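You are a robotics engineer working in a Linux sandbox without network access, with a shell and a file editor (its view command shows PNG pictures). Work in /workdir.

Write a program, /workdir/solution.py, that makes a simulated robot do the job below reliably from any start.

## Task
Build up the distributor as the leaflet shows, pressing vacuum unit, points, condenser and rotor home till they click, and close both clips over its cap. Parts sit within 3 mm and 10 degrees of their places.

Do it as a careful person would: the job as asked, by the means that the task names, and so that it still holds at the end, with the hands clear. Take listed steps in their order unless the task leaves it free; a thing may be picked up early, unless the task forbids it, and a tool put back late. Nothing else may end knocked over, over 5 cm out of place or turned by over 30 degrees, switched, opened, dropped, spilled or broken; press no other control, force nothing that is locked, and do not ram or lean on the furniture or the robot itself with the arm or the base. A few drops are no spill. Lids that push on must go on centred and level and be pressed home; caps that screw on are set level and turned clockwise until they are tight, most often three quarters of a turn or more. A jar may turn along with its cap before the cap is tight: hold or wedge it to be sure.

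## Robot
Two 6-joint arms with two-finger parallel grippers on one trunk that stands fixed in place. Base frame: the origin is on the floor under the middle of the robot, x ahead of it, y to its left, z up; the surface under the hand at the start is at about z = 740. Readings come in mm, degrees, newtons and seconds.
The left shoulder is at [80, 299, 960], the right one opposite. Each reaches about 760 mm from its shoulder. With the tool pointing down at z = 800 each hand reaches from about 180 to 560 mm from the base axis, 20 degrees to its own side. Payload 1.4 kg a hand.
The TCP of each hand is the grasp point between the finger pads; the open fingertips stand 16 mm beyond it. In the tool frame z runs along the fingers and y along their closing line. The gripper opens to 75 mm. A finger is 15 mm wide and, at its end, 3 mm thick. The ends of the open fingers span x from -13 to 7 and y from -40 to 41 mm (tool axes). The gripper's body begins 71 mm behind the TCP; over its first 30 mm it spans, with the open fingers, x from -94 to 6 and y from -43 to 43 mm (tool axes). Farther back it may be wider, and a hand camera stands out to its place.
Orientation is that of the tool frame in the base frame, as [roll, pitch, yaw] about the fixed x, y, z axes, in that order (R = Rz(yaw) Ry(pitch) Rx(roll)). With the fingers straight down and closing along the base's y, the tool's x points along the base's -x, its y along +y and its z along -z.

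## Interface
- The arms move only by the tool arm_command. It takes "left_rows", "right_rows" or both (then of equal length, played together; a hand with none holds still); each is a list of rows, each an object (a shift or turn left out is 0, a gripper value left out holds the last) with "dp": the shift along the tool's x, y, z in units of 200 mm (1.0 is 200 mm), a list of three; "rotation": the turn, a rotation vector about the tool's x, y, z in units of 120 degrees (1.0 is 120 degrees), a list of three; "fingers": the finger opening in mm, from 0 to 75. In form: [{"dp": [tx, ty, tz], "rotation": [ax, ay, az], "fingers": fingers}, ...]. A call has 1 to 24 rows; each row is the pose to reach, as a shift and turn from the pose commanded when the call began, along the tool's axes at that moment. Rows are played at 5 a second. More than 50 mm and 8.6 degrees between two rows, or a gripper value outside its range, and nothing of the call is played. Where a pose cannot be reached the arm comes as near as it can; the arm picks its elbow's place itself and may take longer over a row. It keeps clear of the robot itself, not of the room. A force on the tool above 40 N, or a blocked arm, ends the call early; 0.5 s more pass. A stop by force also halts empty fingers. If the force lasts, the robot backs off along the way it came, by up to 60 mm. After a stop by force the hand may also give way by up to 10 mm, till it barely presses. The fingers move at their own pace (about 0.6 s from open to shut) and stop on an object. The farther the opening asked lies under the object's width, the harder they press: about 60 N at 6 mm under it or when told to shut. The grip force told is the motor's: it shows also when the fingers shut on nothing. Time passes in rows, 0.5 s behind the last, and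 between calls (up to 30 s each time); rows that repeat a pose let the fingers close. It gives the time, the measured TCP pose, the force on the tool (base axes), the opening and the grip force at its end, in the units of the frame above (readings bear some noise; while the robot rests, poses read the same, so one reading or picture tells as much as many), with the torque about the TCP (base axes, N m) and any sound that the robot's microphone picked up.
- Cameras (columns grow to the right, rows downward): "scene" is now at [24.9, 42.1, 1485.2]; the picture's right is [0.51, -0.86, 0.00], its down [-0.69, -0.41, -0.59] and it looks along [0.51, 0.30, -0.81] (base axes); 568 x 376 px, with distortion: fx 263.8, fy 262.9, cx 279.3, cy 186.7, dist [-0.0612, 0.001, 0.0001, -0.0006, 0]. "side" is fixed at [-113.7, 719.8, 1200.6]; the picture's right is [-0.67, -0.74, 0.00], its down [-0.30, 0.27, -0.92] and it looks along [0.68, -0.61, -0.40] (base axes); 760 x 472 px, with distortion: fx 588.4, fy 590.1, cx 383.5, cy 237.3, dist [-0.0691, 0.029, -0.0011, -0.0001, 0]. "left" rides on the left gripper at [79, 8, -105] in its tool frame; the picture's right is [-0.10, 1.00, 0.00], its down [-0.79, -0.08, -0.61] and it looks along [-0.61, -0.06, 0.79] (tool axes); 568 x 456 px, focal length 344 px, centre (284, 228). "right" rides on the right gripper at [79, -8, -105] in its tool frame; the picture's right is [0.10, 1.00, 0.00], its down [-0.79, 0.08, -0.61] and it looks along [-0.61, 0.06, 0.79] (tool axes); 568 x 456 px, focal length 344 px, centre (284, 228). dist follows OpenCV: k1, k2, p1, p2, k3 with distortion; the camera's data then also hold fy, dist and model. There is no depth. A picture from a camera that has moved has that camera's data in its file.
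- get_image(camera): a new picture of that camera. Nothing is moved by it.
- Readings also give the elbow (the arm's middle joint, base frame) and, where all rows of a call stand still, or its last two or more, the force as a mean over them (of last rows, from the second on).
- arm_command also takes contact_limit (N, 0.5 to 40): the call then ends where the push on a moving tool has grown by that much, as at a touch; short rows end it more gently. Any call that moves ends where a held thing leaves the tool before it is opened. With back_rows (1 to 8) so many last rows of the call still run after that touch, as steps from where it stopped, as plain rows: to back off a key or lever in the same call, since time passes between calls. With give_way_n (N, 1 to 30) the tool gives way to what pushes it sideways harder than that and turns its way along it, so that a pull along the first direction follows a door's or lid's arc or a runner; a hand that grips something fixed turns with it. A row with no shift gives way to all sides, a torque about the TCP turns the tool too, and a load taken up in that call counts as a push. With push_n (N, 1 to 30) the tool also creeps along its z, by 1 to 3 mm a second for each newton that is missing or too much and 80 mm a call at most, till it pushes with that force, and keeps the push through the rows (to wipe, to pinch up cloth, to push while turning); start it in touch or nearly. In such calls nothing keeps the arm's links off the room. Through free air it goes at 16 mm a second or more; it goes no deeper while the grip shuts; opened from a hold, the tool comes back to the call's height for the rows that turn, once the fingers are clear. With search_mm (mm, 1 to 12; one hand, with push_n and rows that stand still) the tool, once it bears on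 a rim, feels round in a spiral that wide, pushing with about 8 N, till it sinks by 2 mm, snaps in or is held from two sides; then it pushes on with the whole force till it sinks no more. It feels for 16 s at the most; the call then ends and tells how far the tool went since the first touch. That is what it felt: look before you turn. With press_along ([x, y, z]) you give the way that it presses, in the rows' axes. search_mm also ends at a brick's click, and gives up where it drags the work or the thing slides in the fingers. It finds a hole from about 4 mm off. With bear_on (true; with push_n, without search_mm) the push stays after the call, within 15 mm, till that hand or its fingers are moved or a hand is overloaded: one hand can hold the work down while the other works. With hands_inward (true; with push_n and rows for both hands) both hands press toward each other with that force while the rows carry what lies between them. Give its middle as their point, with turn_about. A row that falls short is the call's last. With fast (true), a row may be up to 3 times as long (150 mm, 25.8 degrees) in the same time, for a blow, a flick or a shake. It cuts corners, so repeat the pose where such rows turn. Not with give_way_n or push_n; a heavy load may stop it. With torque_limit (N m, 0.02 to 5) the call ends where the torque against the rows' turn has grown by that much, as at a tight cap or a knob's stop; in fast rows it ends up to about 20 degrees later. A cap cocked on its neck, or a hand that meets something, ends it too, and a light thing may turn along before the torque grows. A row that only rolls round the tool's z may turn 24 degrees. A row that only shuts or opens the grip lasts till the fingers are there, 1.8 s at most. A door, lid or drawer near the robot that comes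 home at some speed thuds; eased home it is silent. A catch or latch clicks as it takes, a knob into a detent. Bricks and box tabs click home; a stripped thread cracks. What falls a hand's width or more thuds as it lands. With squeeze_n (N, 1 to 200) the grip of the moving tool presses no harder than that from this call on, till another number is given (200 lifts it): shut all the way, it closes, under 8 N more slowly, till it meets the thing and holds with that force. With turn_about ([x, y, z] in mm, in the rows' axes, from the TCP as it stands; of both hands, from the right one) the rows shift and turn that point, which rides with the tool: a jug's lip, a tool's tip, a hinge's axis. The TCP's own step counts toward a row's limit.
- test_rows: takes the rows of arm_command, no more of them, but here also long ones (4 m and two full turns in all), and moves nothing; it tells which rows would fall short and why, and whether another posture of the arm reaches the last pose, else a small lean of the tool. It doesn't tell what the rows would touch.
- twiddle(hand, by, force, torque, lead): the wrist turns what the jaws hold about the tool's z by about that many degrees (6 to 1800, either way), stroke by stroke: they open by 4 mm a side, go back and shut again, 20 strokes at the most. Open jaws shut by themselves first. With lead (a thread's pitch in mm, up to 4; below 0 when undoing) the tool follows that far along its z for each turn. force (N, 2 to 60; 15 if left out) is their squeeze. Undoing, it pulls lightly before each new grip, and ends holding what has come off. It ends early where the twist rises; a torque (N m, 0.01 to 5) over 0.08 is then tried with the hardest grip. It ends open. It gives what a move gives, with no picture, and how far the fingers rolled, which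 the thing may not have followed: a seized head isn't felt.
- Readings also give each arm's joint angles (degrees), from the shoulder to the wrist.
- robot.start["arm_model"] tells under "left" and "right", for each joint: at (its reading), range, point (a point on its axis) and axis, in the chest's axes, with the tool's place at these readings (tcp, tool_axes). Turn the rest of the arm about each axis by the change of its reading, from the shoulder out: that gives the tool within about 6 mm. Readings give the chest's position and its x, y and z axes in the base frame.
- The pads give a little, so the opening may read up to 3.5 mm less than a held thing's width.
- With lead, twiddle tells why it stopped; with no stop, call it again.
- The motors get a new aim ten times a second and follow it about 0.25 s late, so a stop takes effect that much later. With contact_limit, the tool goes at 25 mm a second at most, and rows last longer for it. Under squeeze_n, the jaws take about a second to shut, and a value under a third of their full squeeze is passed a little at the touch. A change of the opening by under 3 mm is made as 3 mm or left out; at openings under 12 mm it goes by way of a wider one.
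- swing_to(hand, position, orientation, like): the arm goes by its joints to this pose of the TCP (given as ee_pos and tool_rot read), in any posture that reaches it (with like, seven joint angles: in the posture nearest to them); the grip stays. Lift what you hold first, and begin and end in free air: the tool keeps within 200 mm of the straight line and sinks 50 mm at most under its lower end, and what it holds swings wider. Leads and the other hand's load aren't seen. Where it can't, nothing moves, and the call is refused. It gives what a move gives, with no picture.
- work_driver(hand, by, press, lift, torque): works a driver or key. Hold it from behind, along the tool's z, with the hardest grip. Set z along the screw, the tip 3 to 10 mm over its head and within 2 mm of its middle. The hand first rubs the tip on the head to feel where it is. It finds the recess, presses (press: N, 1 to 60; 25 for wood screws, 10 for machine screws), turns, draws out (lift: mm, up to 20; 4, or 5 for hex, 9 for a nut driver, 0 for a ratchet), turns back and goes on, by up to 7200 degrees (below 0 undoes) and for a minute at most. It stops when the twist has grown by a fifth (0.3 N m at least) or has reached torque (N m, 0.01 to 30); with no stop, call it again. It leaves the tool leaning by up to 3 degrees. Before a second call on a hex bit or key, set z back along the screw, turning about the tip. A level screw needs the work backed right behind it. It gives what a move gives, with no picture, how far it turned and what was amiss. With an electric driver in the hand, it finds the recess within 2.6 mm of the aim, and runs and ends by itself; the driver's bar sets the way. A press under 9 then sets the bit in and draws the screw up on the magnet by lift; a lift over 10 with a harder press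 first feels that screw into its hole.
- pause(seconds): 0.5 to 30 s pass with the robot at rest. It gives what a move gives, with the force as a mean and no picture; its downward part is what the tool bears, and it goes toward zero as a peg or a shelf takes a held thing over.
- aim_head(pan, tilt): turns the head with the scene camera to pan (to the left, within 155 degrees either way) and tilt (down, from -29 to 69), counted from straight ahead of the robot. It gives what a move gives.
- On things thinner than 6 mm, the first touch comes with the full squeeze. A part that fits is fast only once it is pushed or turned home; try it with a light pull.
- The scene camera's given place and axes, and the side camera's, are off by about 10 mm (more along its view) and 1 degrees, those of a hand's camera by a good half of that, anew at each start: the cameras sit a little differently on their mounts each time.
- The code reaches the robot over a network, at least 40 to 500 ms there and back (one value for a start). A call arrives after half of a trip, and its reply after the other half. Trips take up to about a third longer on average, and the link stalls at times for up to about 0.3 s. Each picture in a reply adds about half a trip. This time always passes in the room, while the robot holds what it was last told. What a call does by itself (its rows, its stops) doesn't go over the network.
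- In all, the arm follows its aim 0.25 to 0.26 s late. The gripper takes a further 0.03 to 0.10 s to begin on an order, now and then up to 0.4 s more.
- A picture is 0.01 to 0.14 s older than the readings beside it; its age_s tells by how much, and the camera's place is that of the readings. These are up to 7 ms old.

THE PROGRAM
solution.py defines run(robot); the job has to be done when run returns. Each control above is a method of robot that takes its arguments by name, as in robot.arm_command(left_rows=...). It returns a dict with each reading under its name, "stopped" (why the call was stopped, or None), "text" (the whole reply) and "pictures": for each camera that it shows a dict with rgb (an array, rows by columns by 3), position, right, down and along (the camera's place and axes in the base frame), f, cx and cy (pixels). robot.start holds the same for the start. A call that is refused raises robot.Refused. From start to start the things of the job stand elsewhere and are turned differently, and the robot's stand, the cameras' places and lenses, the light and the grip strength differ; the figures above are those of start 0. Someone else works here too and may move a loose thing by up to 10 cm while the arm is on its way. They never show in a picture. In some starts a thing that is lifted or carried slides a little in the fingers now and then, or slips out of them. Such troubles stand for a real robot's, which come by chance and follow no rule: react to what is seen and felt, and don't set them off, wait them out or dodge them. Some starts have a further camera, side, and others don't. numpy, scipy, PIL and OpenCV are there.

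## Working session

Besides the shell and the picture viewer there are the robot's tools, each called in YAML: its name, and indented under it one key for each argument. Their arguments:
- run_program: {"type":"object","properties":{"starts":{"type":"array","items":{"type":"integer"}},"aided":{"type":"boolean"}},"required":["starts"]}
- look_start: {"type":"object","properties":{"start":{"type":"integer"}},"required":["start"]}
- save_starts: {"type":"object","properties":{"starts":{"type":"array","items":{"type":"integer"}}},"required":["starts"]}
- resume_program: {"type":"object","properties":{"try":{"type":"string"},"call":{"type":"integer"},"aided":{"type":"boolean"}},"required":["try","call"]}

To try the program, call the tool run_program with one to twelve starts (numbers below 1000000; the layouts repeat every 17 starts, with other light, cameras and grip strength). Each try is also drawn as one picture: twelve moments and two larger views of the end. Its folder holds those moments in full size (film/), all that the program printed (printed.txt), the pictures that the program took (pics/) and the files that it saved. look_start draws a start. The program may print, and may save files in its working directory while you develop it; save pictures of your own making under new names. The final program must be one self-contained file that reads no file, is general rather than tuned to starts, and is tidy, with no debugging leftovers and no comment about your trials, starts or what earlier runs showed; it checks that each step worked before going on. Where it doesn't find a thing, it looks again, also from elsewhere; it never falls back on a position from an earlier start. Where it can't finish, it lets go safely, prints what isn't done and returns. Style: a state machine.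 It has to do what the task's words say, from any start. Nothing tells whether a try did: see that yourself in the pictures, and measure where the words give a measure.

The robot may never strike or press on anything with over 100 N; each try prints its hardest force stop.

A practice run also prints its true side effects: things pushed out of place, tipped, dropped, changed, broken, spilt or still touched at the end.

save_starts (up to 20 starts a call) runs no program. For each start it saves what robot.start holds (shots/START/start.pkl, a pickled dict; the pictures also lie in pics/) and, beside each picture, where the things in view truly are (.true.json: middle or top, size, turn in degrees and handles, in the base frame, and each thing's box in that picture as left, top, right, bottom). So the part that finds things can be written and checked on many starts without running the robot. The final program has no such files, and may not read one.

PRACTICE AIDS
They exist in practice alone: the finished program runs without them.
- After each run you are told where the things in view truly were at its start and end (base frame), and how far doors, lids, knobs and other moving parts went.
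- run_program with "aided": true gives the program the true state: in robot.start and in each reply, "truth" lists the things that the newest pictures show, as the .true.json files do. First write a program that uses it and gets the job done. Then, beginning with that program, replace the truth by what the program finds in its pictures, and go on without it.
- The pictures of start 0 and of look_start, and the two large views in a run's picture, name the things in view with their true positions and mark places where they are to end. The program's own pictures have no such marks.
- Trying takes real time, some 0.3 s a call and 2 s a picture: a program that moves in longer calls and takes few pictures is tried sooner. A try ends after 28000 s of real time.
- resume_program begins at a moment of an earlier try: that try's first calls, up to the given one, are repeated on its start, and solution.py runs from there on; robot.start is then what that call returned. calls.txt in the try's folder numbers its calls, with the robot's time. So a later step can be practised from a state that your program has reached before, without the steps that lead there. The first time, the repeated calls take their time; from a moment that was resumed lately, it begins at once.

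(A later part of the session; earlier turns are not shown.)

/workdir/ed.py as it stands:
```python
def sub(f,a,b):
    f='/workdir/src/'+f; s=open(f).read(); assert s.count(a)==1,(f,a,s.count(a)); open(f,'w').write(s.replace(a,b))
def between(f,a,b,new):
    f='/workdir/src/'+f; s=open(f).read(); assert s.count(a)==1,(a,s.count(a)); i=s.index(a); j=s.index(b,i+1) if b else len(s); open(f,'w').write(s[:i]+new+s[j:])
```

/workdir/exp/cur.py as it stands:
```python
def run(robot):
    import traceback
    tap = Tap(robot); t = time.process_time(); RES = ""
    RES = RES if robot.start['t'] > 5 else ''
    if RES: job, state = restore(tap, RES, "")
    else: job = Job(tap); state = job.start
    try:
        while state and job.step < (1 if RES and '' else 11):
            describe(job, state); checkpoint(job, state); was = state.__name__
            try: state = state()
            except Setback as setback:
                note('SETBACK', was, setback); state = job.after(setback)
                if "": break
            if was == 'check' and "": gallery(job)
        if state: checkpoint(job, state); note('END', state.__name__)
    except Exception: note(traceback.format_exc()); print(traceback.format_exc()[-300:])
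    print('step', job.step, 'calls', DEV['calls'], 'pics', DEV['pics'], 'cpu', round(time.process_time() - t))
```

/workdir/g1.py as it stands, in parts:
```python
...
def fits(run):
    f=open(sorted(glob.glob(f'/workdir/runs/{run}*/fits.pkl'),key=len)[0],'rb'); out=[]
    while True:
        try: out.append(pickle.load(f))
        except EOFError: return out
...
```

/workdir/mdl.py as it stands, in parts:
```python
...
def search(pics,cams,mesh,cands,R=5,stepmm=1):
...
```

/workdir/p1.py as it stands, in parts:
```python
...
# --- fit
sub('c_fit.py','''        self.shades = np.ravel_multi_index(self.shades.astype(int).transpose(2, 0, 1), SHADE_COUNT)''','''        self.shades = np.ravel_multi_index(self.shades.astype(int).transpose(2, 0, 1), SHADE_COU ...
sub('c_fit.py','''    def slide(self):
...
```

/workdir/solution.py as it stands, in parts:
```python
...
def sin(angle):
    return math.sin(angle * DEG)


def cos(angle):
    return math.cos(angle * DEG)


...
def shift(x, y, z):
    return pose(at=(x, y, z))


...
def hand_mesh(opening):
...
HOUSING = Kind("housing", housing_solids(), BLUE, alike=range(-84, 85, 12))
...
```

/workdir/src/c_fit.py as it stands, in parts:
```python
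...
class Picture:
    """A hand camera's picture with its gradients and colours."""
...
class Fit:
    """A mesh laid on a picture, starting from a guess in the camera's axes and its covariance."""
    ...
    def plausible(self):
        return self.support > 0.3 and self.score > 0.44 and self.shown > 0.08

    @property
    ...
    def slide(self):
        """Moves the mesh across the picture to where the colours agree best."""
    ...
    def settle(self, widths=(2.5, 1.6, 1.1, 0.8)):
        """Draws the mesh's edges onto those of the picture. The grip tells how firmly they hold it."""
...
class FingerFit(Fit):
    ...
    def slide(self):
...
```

```bash
cd /workdir; sed -n 330,600p src/h_job.py
```

```text
        return self.insert

    def ease(self):
        """Takes the strain off the arm where the load is."""
        arm = self.move.arm
        joints = arm.joints_for(self.seat_pose(self.offset()[0] + 0.5) @ inv(arm.tweak))
        arm.bear([(arm.joints if joint_room(joints) < 0 else joints, np.zeros(3))], self.goal[:3, 3])

    def wiggle(self, out, force, twist, aside=(0, 0)):
        """Presses the load lightly and twists it to and fro."""
        arm = self.move.arm
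        path = [arm.joints_for(self.seat_pose(out, aside, twist * sin(angle)) @ inv(arm.tweak))
                for angle in range(0, 361, 24)]
        path = [joints for joints in path if joint_room(joints) >= 0] or [arm.joints]
        arm.follow(path, arm.strain(force * self.way, self.goal[:3, 3]), free=False)

    def creep_up(self, aside):
        """Comes close to the mouth in short steps that correct the load's place across the way."""
        arm, mouth = self.move.arm, self.seat.mouth
        for gap in (4.5, 2.5, 2, 1.5, 1.5):
            arm.glide(self.seat_pose(mouth + gap, aside), 1)
            out, off = self.offset(aside)
            if gap < 3 and off < 0.5 or out < mouth + 0.5 and off < 1:
                break

    def insert(self):
        """Slides the part in, and tries again, more and more aside, while it stays on the rim."""
        arm, seat = self.move.arm, self.seat
        for count, aside in enumerate(ASIDES):
            self.creep_up(aside)
            arm.glide(self.seat_pose(seat.inside - 2, aside), 0.9, free=False)
            self.wiggle(seat.inside - 2, 2 * (not seat.let_go), 10 if seat.turned_in else 3, aside)
            self.sight()
            if self.offset()[0] < np.interp(count, (1, 6), (seat.inside, seat.mouth - 1)):
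                arm.glide(self.seat_pose(seat.let_go), 2, free=False)
                return self.press if seat.clicks else self.bed_in
            self.ease()
            arm.glide(self.seat_pose(seat.mouth + 8), 2.5)
        raise Setback(f"the {seat.kind.name} does not go in")

    def bed_in(self):
        """Works a part that does not click down into its seat and sets its turn right."""
        arm = self.move.arm
        if not self.seat.let_go:
            self.wiggle(0, 4, 3)
            self.sight()
            if abs(step_between(self.goal, arm.tool @ arm.load.frame)[5]) > 2:
                with contextlib.suppress(Setback):
                    arm.glide(self.seat_pose(0), 1, free=False)
        return self.release

    @property
    def clicked(self):
        return self.link.clicks > self.clicks

    def press_till_click(self, arm, tool, way, point, play):
        """Presses in short strokes, harder and harder and rocking a little, while the hand stays in its place."""
        while self.presses and not self.clicked:
            force, *rock = self.presses.pop(0)
            with contextlib.suppress(Setback):
                level, push = arm.reach(tool), force * way
                rocked = arm.reach(pose(rotmat(tool[:3, :2] @ rock), point) @ shift(*-point) @ tool)
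                arm.bear([(level, push), (rocked, push), (level, 3 * way)], point)
            if arm.miss(tool) > play:
                break
        return self.clicked

    def press(self):
        """Presses the part home, and lines it up again where a blocked arm has backed off with it."""
        self.wiggle(0, 4, 3)
        if self.press_till_click(self.move.arm, self.seat_pose(0), self.way, self.goal[:3, 3], 9):
            return self.release
        if not self.presses:
            raise Setback(f"the {self.part.kind.name} does not click")
        return self.line_up

    def release(self):
        """Takes the strain off the arm and lets go of the part in its seat."""
        arm = self.move.arm
        self.ease()
        arm.set_fingers(self.move.grasp.opening)
        self.leave(self.goal, doubt_about(self.goal, self.goal[:3, 3], ASKEW_SPREAD))
        self.rise(arm, 35)
        return self.check

    def sits(self):
        return self.seat.holds(self.part, self.place_near(self.part.frame))

    def inspect(self):
        """Looks at the part that was let go, from elsewhere too, till it is seen to sit right."""
        view = self.look(self.move.arm)
        for distance in (160, 200, 240, None):
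            if view:
                self.track_assembly(view)
                self.part = self.world.track_seated(view, self.part, self.goal)
            if distance is None or self.part in self.world.marks and self.sits():
                break
            view = self.look_at(self.part.middle, distance + 2 * self.part.kind.mesh.radius)
        if self.part not in self.world.marks:
            self.last_place = self.part.middle
            self.world.things.remove(self.part)
            raise Setback(f"the {self.part.kind.name} is not seen in its seat")

    def check(self):
        """Makes sure that the part has clicked, or else that it is seen to sit in its place."""
        kind = self.part.kind
        if not (self.seat.clicks and self.clicked):
            self.inspect()
            if self.seat.clicks or not self.sits():
                raise Setback(f"the {kind.name} does not sit right")
        self.tries, self.shunned = 0, []
        if self.step + 1 < len(SEATS) and SEATS[self.step + 1].turned_in:
            self.step += 1
            if not self.sits():
                return self.choose
        turn = step_between(self.place_near(self.part.frame), self.part.frame)[5]
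        self.world.things.remove(self.part)
        place = self.base_frame(self.seat) @ self.seat.frames[0] @ pose(rz(turn))
        self.seated.append(near_place(kind, place, SNUG_SPREAD))
        self.world.things.append(self.seated[-1])
        self.step += 1
        return self.choose

    # ---- states: the clips and the end

    def clip_way(self, side, rot):
        """Tool poses that bring the shut fingertips under a clip's tab and lift it up to the cap."""
        hinge = clip_frame(self.housing.frame, side, 0)
        return [pose(hinge[:3, :3] @ rot, carry(hinge, (0, radius * sin(angle), radius * cos(angle))))
                @ shift(*-FINGERTIP) for radius, angle in CLIP_ARC]

    def plan_clip(self, side):
        """The arm that closes a clip best, and the tool's turn in the axes of the clip's hinge."""
        options, inward = [], -side * self.housing.frame[:3, 1]
        for swing, lean, roll in itertools.product(range(-75, 76, 15), (55, 45, 35, 25), range(0, 360, 15)):
            rot = rz(swing) @ rx(-lean) @ rz(roll) @ DOWN
            ramp = (FINGER_FACES @ rot[2]).max()
            way = self.clip_way(side, rot) if ramp > sin(21) else []
            for arm in self.arms:
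                path = [arm.joints_for(tool) for tool in way[::2] + way[-1:]]
                if path and min(map(joint_room, path)) > 4:
                    strain = arm.strain(25 * inward, carry(way[-1], FINGERTIP), path[-1])
                    cost = 10 * max(0, 0.65 - ramp) + abs(swing) / 40 + np.abs(strain).max() / 10
                    options.append((cost + max(0, 2 - joint_room(path[-1] + strain)) / 4, arm, rot, path))
        best = None
        for cost, arm, rot, path in sorted(options, key=lambda option: option[0]):
            if best is None or cost < best[0]:
                away = min(arm_gap(self.others(*self.seated, self.housing, *self.world.find(CLIP)), arm, joints, 0)
                           for joints in path)
                close = min(things_gap(self.seated, shift(*(-12 * inward)) @ arm.tool_at(joints), 0) for joints in path)
                cost += max(0, 15 - away) / 3 + max(0, 15 - close) / 2
                if away > 4 and close > 10 and (best is None or cost < best[0]):
                    best = cost, arm, rot
        if best is None:
            raise Setback("a clip is out of reach")
        return best[1:]

    def close_clip(self):
        """Lifts a clip with the fingertips and presses it over the cap till it clicks."""
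        side, self.move, self.clicks = self.open_clips[0], None, self.link.clicks
        arm, rot = self.plan_clip(side)
        self.travel(arm, arm.reach(self.clip_way(side, rot)[0]), 0)
        self.track_assembly(self.look(arm))
        way, inward = self.clip_way(side, rot), -side * self.housing.frame[:3, 1]
        self.way_out = shift(*(-50 * inward)) @ way[-1]
        arm.glide(way[1], 3)
        arm.follow([arm.reach(tool) for tool in way[2:]], free=False)
        arm.glide(shift(*(-10 * inward)) @ way[-1], 2.5, free=False)
        arm.settle(shift(*(-5 * inward)) @ way[-1], 1.2)
        arm.glide(way[-1], 1, free=False)
        if not self.press_till_click(arm, way[-1], inward, carry(way[-1], FINGERTIP), 15):
            raise Setback("a clip does not click")
        self.open_clips.pop(0)
        self.clips[side].frame = clip_frame(self.housing.frame, side, 0)
        self.back_out(arm)
        return self.choose

    def review(self):
        """Looks the work over till the cap is seen in its seat and each clip against it."""
        def worth(arm, joints):
            return -abs(carry(inv(self.housing.frame), arm.tool_at(joints)[:3, 3])[1] - 80 * sum(unseen)) / 40

        place, unseen, sprung, cap_sits = self.seated[-1].prior, {1, -1}, set(), False
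        for distance in (250, 280) * 3:
            view = self.look_at(place[:3, 3], distance, worth=worth) if unseen or not cap_sits else None
            if view:
                self.world.track(view, self.housing)
                self.seated[-1] = cap = self.world.track_seated(view, self.seated[-1], place)
                cap_sits = cap_sits or cap in self.world.marks and SEATS[-1].holds(cap, place)
                angles = {side: self.clip_angle(view, side) for side in unseen}
                unseen -= {side for side, angle in angles.items() if angle in (0, 15)}
                sprung |= {side for side, angle in angles.items() if angle}
        self.open_clips = list(sprung & unseen)
        if not cap_sits:
            self.step -= 1
            return self.give_up
        return self.choose if self.open_clips else self.finish

    def finish(self):
        self.park()
        print("The distributor is built up and both clips are closed.")

    # ---- states: after a setback

    def after(self, setback):
        print(f"Setback: {setback}")
        self.tries += 1
        return self.recover if self.tries < PATIENCE + 6 else self.give_up

    def back_out(self, arm):
        """Draws the hand back. After a stop its aim may lie well beyond it, which a swing then sets right."""
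        way_out, self.way_out = self.way_out, None
        if way_out is not None:
            arm.glide(way_out, 3, free=False)
            if not arm.aim_known and arm.miss(way_out) > 10:
                arm.swing(arm.reach(way_out))

    def recover(self):
        """Backs out of where the arm was stopped, and has what it still holds laid down."""
        arm, move = self.working, self.move
        if self.floor:
            return self.start
        if move and arm is move.arm:
            self.shunned.append((move.part.kind, arm, move.grasp.tool))
            if arm.load:
                arm.set_fingers(0)
            if arm.load and arm.opening < move.grasp.width - 5:
                self.last_place, arm.load = carry(arm.tool, arm.load.middle), None
            if arm.load is None:
                arm.set_fingers(move.grasp.opening)
            elif move.final and (self.seat.turned_in or self.docked and self.clicked):
                return self.release
        if arm:
            self.back_out(arm)
        if arm and arm.load:
            move.final = False
            return self.convey
        return self.choose

    def give_up(self):
        """Lets go, clears the hands and tells what is left to do."""
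        left = [seat.kind.name for seat in SEATS[self.step:] if not seat.turned_in or seat is self.seat]
        print("Not done:", ", ".join(left + ["clip"] * len(self.open_clips)))
        with contextlib.suppress(Setback):
            if self.working and self.working.load:
                self.let_down(self.working)
            self.park()

    def let_down(self, arm):
        """Lowers the load till it rests on something, and opens the fingers."""
        height = carry(arm.tool @ arm.load.frame, arm.load.kind.cloud)[:, 2].min() - TABLE
        with contextlib.suppress(Setback):
            arm.play(arm.line(shift(0, 0, -height) @ arm.tool, 5), contact_limit=12)
        arm.load = None
        arm.set_fingers(self.move.grasp.opening)


def run(robot):
    job = Job(robot)
    state = job.start
    while state:
        try:
            state = state()
        except (Setback, np.linalg.LinAlgError) as setback:
            state = job.after(setback)
```

```bash
cd /workdir; grep -h "NOT SEEN" runs/07[0-9]*/log.txt runs/06[0-9]*/log.txt 2>/dev/null | awk '{k=$6; for(i=7;i<=NF-3;i++) k=k"_"$i; print k, $(NF-2), $(NF-1), $NF}' | sort | awk '$2>0.33' | head -80; echo; grep -h "held" runs/076*/log.txt | awk '{print}' | python3 -c "
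import sys,re
rows=[]
for l in sys.stdin:
    m=re.search(r'held (.*?) (-?\d\.\d\d) (-?\d\.\d\d) (-?\d\.\d\d)',l)
    if m: rows.append((m[1],float(m[2]),float(m[3]),float(m[4])))
print(len(rows))
for r in sorted(rows,key=lambda r:r[1]+.5*r[2])[:15]: print(r)
"; cat build.sh; cat mk.sh
```

```text
plate 0.40 -0.06 0.16
plate 0.43 -0.24 0.21
plate 0.45 -0.07 0.33
plate 0.45 -0.15 1.00
plate 0.45 -0.33 1.00
plate 0.46 -0.14 1.00
plate 0.46 -0.17 1.00
plate 0.46 -0.18 1.00
plate 0.47 -0.17 1.00
plate 0.47 -0.21 1.00
plate 0.47 -0.24 1.00
plate 0.47 -0.26 1.00
plate 0.48 -0.20 1.00
plate 0.48 -0.21 1.00
plate 0.48 -0.23 0.99
plate 0.48 -0.23 1.00
plate 0.51 -0.17 0.10
plate 0.54 -0.34 0.32
plate 0.58 -0.30 0.45
shaft 0.34 0.08 0.12
shaft 0.34 0.08 0.61
shaft 0.41 0.05 0.59
shaft 0.43 -0.22 0.30

635
('points', 0.45, -0.02, 0.97)
('shaft', 0.52, 0.03, 0.7)
('points', 0.44, 0.19, 0.98)
('points', 0.47, 0.15, 0.97)
('shaft', 0.5, 0.11, 0.86)
('shaft', 0.54, 0.04, 0.7)
('shaft', 0.52, 0.08, 0.7)
('shaft', 0.55, 0.03, 0.7)
('weight', 0.41, 0.32, 0.93)
('points', 0.44, 0.26, 0.98)
('vacuum unit', 0.4, 0.35, 0.99)
('points', 0.47, 0.22, 0.97)
('points', 0.47, 0.22, 0.98)
('vacuum unit', 0.41, 0.34, 1.0)
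('vacuum unit', 0.41, 0.37, 0.99)
#!/bin/bash
# usage: build.sh [extra files]
cd /workdir; python3 - "$@" <<'P'
import sys,glob
fs=sorted(glob.glob('src/[a-h]_*.py'))+sys.argv[1:]
open('solution.py','w').write('\n\n'.join(open(f).read().strip('\n')+'\n' for f in fs))
P
python3 -m py_compile solution.py
#!/bin/bash
# usage: mk.sh UNTIL_STEP [RUN CALL]
cd /workdir; cat > exp/cur.py <<Q
def run(robot):
    import traceback
    tap = Tap(robot); t = time.process_time(); RES = "$2"
    RES = RES if robot.start['t'] > 5 else ''
    if RES: job, state = restore(tap, RES, "$3")
    else: job = Job(tap); state = job.start
    try:
        while state and job.step < (1 if RES and '$SHORT' else $1):
            describe(job, state); checkpoint(job, state); was = state.__name__
            try: state = state()
            except Setback as setback:
                note('SETBACK', was, setback); state = job.after(setback)
                if "$STOP": break
            if was == 'check' and "$GALLERY": gallery(job)
        if state: checkpoint(job, state); note('END', state.__name__)
    except Exception: note(traceback.format_exc()); print(traceback.format_exc()[-300:])
    print('step', job.step, 'calls', DEV['calls'], 'pics', DEV['pics'], 'cpu', round(time.process_time() - t))
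Q
./build.sh src/z_dev.py $EXTRA exp/cur.py
```

```bash
cd /workdir; cp -r src src_bak12; python3 - <<'P'
from ed import *
sub('c_fit.py', '''        return self.support > 0.3 and self.score > 0.44 and self.shown > 0.08
''', '''        """Steel seen at a slant mirrors the bench, so clear edges all round count whatever the colours say."""
        edges_alone = self.support > 0.42 and self.shown > 0.8
        return edges_alone or self.support > 0.3 and self.score > 0.44 and self.shown > 0.08
''')
P
./build.sh; cat > t80.py <<'P'
import pickle, glob, time, collections, sys
from solution import *
KINDS = {k.name: k for k in list(globals().values()) if isinstance(k, Kind)}
def load(p):
    f = open(p, 'rb'); out = []
    while True:
        try: out.append(pickle.load(f))
        except Exception: return out
rng = np.random.default_rng(0); res = collections.defaultdict(list); t0 = time.time()
for d in sorted(glob.glob('runs/076*'))[int(sys.argv[1])::2]:
    if time.time() - t0 > 70: break
    tape = load(d + '/tape.pkl'); fits = load(d + '/fits.pkl')
    for r in fits:
        if r['kind'] not in KINDS or r['kind'] in ('housing',) or rng.random() > 0.7: continue
        if r['kind'] == HOUSING.name: continue
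        name, k, rep = tape[r['call']]
        if name != 'get_image': continue
        pic = Picture(rep['pictures'][k['camera']]); kind = KINDS[r['kind']]
        others = [(KINDS[n].mesh if n in KINDS else hand_mesh(n), f) for n, f in r['others']]
        a = rng.uniform(0, 360); fr = shift(*(np.array([cos(a), sin(a), 0]) * (kind.mesh.radius * 1.2 + 15))) @ r['frame']
        fit = Fit(pic, kind.mesh, fr, np.diag(np.array([3, 3, 3, 3, 3, 6.]) ** 2), others)
        try: fit.slide().settle()
        except Exception: continue
        old = fit.support > 0.3 and fit.score > 0.44 and fit.shown > 0.08
        res[kind.name].append((old, fit.plausible, fit.support if fit.shown > .8 else 0))
for k, v in res.items():
    v = np.array(v, float); print(k, len(v), 'old', int(v[:, 0].sum()), 'new', int(v[:, 1].sum()), 'top supports', np.sort(v[:, 2])[-4:].round(2))
P
(OMP_NUM_THREADS=1 python3 t80.py 0 > t80a.txt 2>&1 &  OMP_NUM_THREADS=1 python3 t80.py 1 > t80b.txt 2>&1; wait); cat t80a.txt t80b.txt
```

```text
cap 67 old 0 new 0 top supports [0.15 0.16 0.17 0.19]
rotor 40 old 0 new 0 top supports [0.17 0.17 0.19 0.2 ]
plate 153 old 0 new 0 top supports [0.18 0.19 0.2  0.21]
vacuum unit 50 old 0 new 0 top supports [0.15 0.16 0.17 0.26]
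shaft 127 old 0 new 0 top supports [0.14 0.15 0.15 0.18]
condenser 32 old 0 new 0 top supports [0.13 0.15 0.2  0.25]
points 77 old 0 new 0 top supports [0.17 0.17 0.18 0.19]
weight 97 old 2 new 2 top supports [0.23 0.26 0.28 0.32]
block 4 old 0 new 0 top supports [0.04 0.1  0.12 0.17]
cap 59 old 0 new 0 top supports [0.13 0.13 0.15 0.17]
shaft 108 old 0 new 0 top supports [0.12 0.13 0.13 0.17]
points 48 old 0 new 0 top supports [0.17 0.18 0.19 0.24]
weight 72 old 0 new 0 top supports [0.15 0.16 0.17 0.2 ]
plate 157 old 1 new 1 top supports [0.15 0.17 0.17 0.2 ]
vacuum unit 50 old 0 new 0 top supports [0.13 0.15 0.15 0.19]
condenser 32 old 0 new 0 top supports [0.11 0.11 0.19 0.28]
rotor 36 old 0 new 0 top supports [0.2  0.21 0.22 0.22]
block 4 old 0 new 0 top supports [0.   0.   0.27 0.27]
```

```bash
cd /workdir; sed -i 's/edges_alone = self.support > 0.42 and/edges_alone = self.support > 0.39 and/' src/c_fit.py; ./build.sh; cp solution.py sol_077.py; awk 'length>120' solution.py | wc -l; wc -l solution.py; grep -nE "open\(|pickle|truth|note\(|DEV|start [0-9]|trial|earlier" solution.py; grep -n "print(" solution.py; python3 -c "import solution"; python3 -m pyflakes solution.py 2>/dev/null | head
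```

```text
0
2665 solution.py
1862:    def seat_is_open(self):
1870:        if not self.seat_is_open():
2601:        print("The distributor is built up and both clips are closed.")
2606:        print(f"Setback: {setback}")
2643:        print("Not done:", ", ".join(left + ["clip"] * len(self.open_clips)))
```

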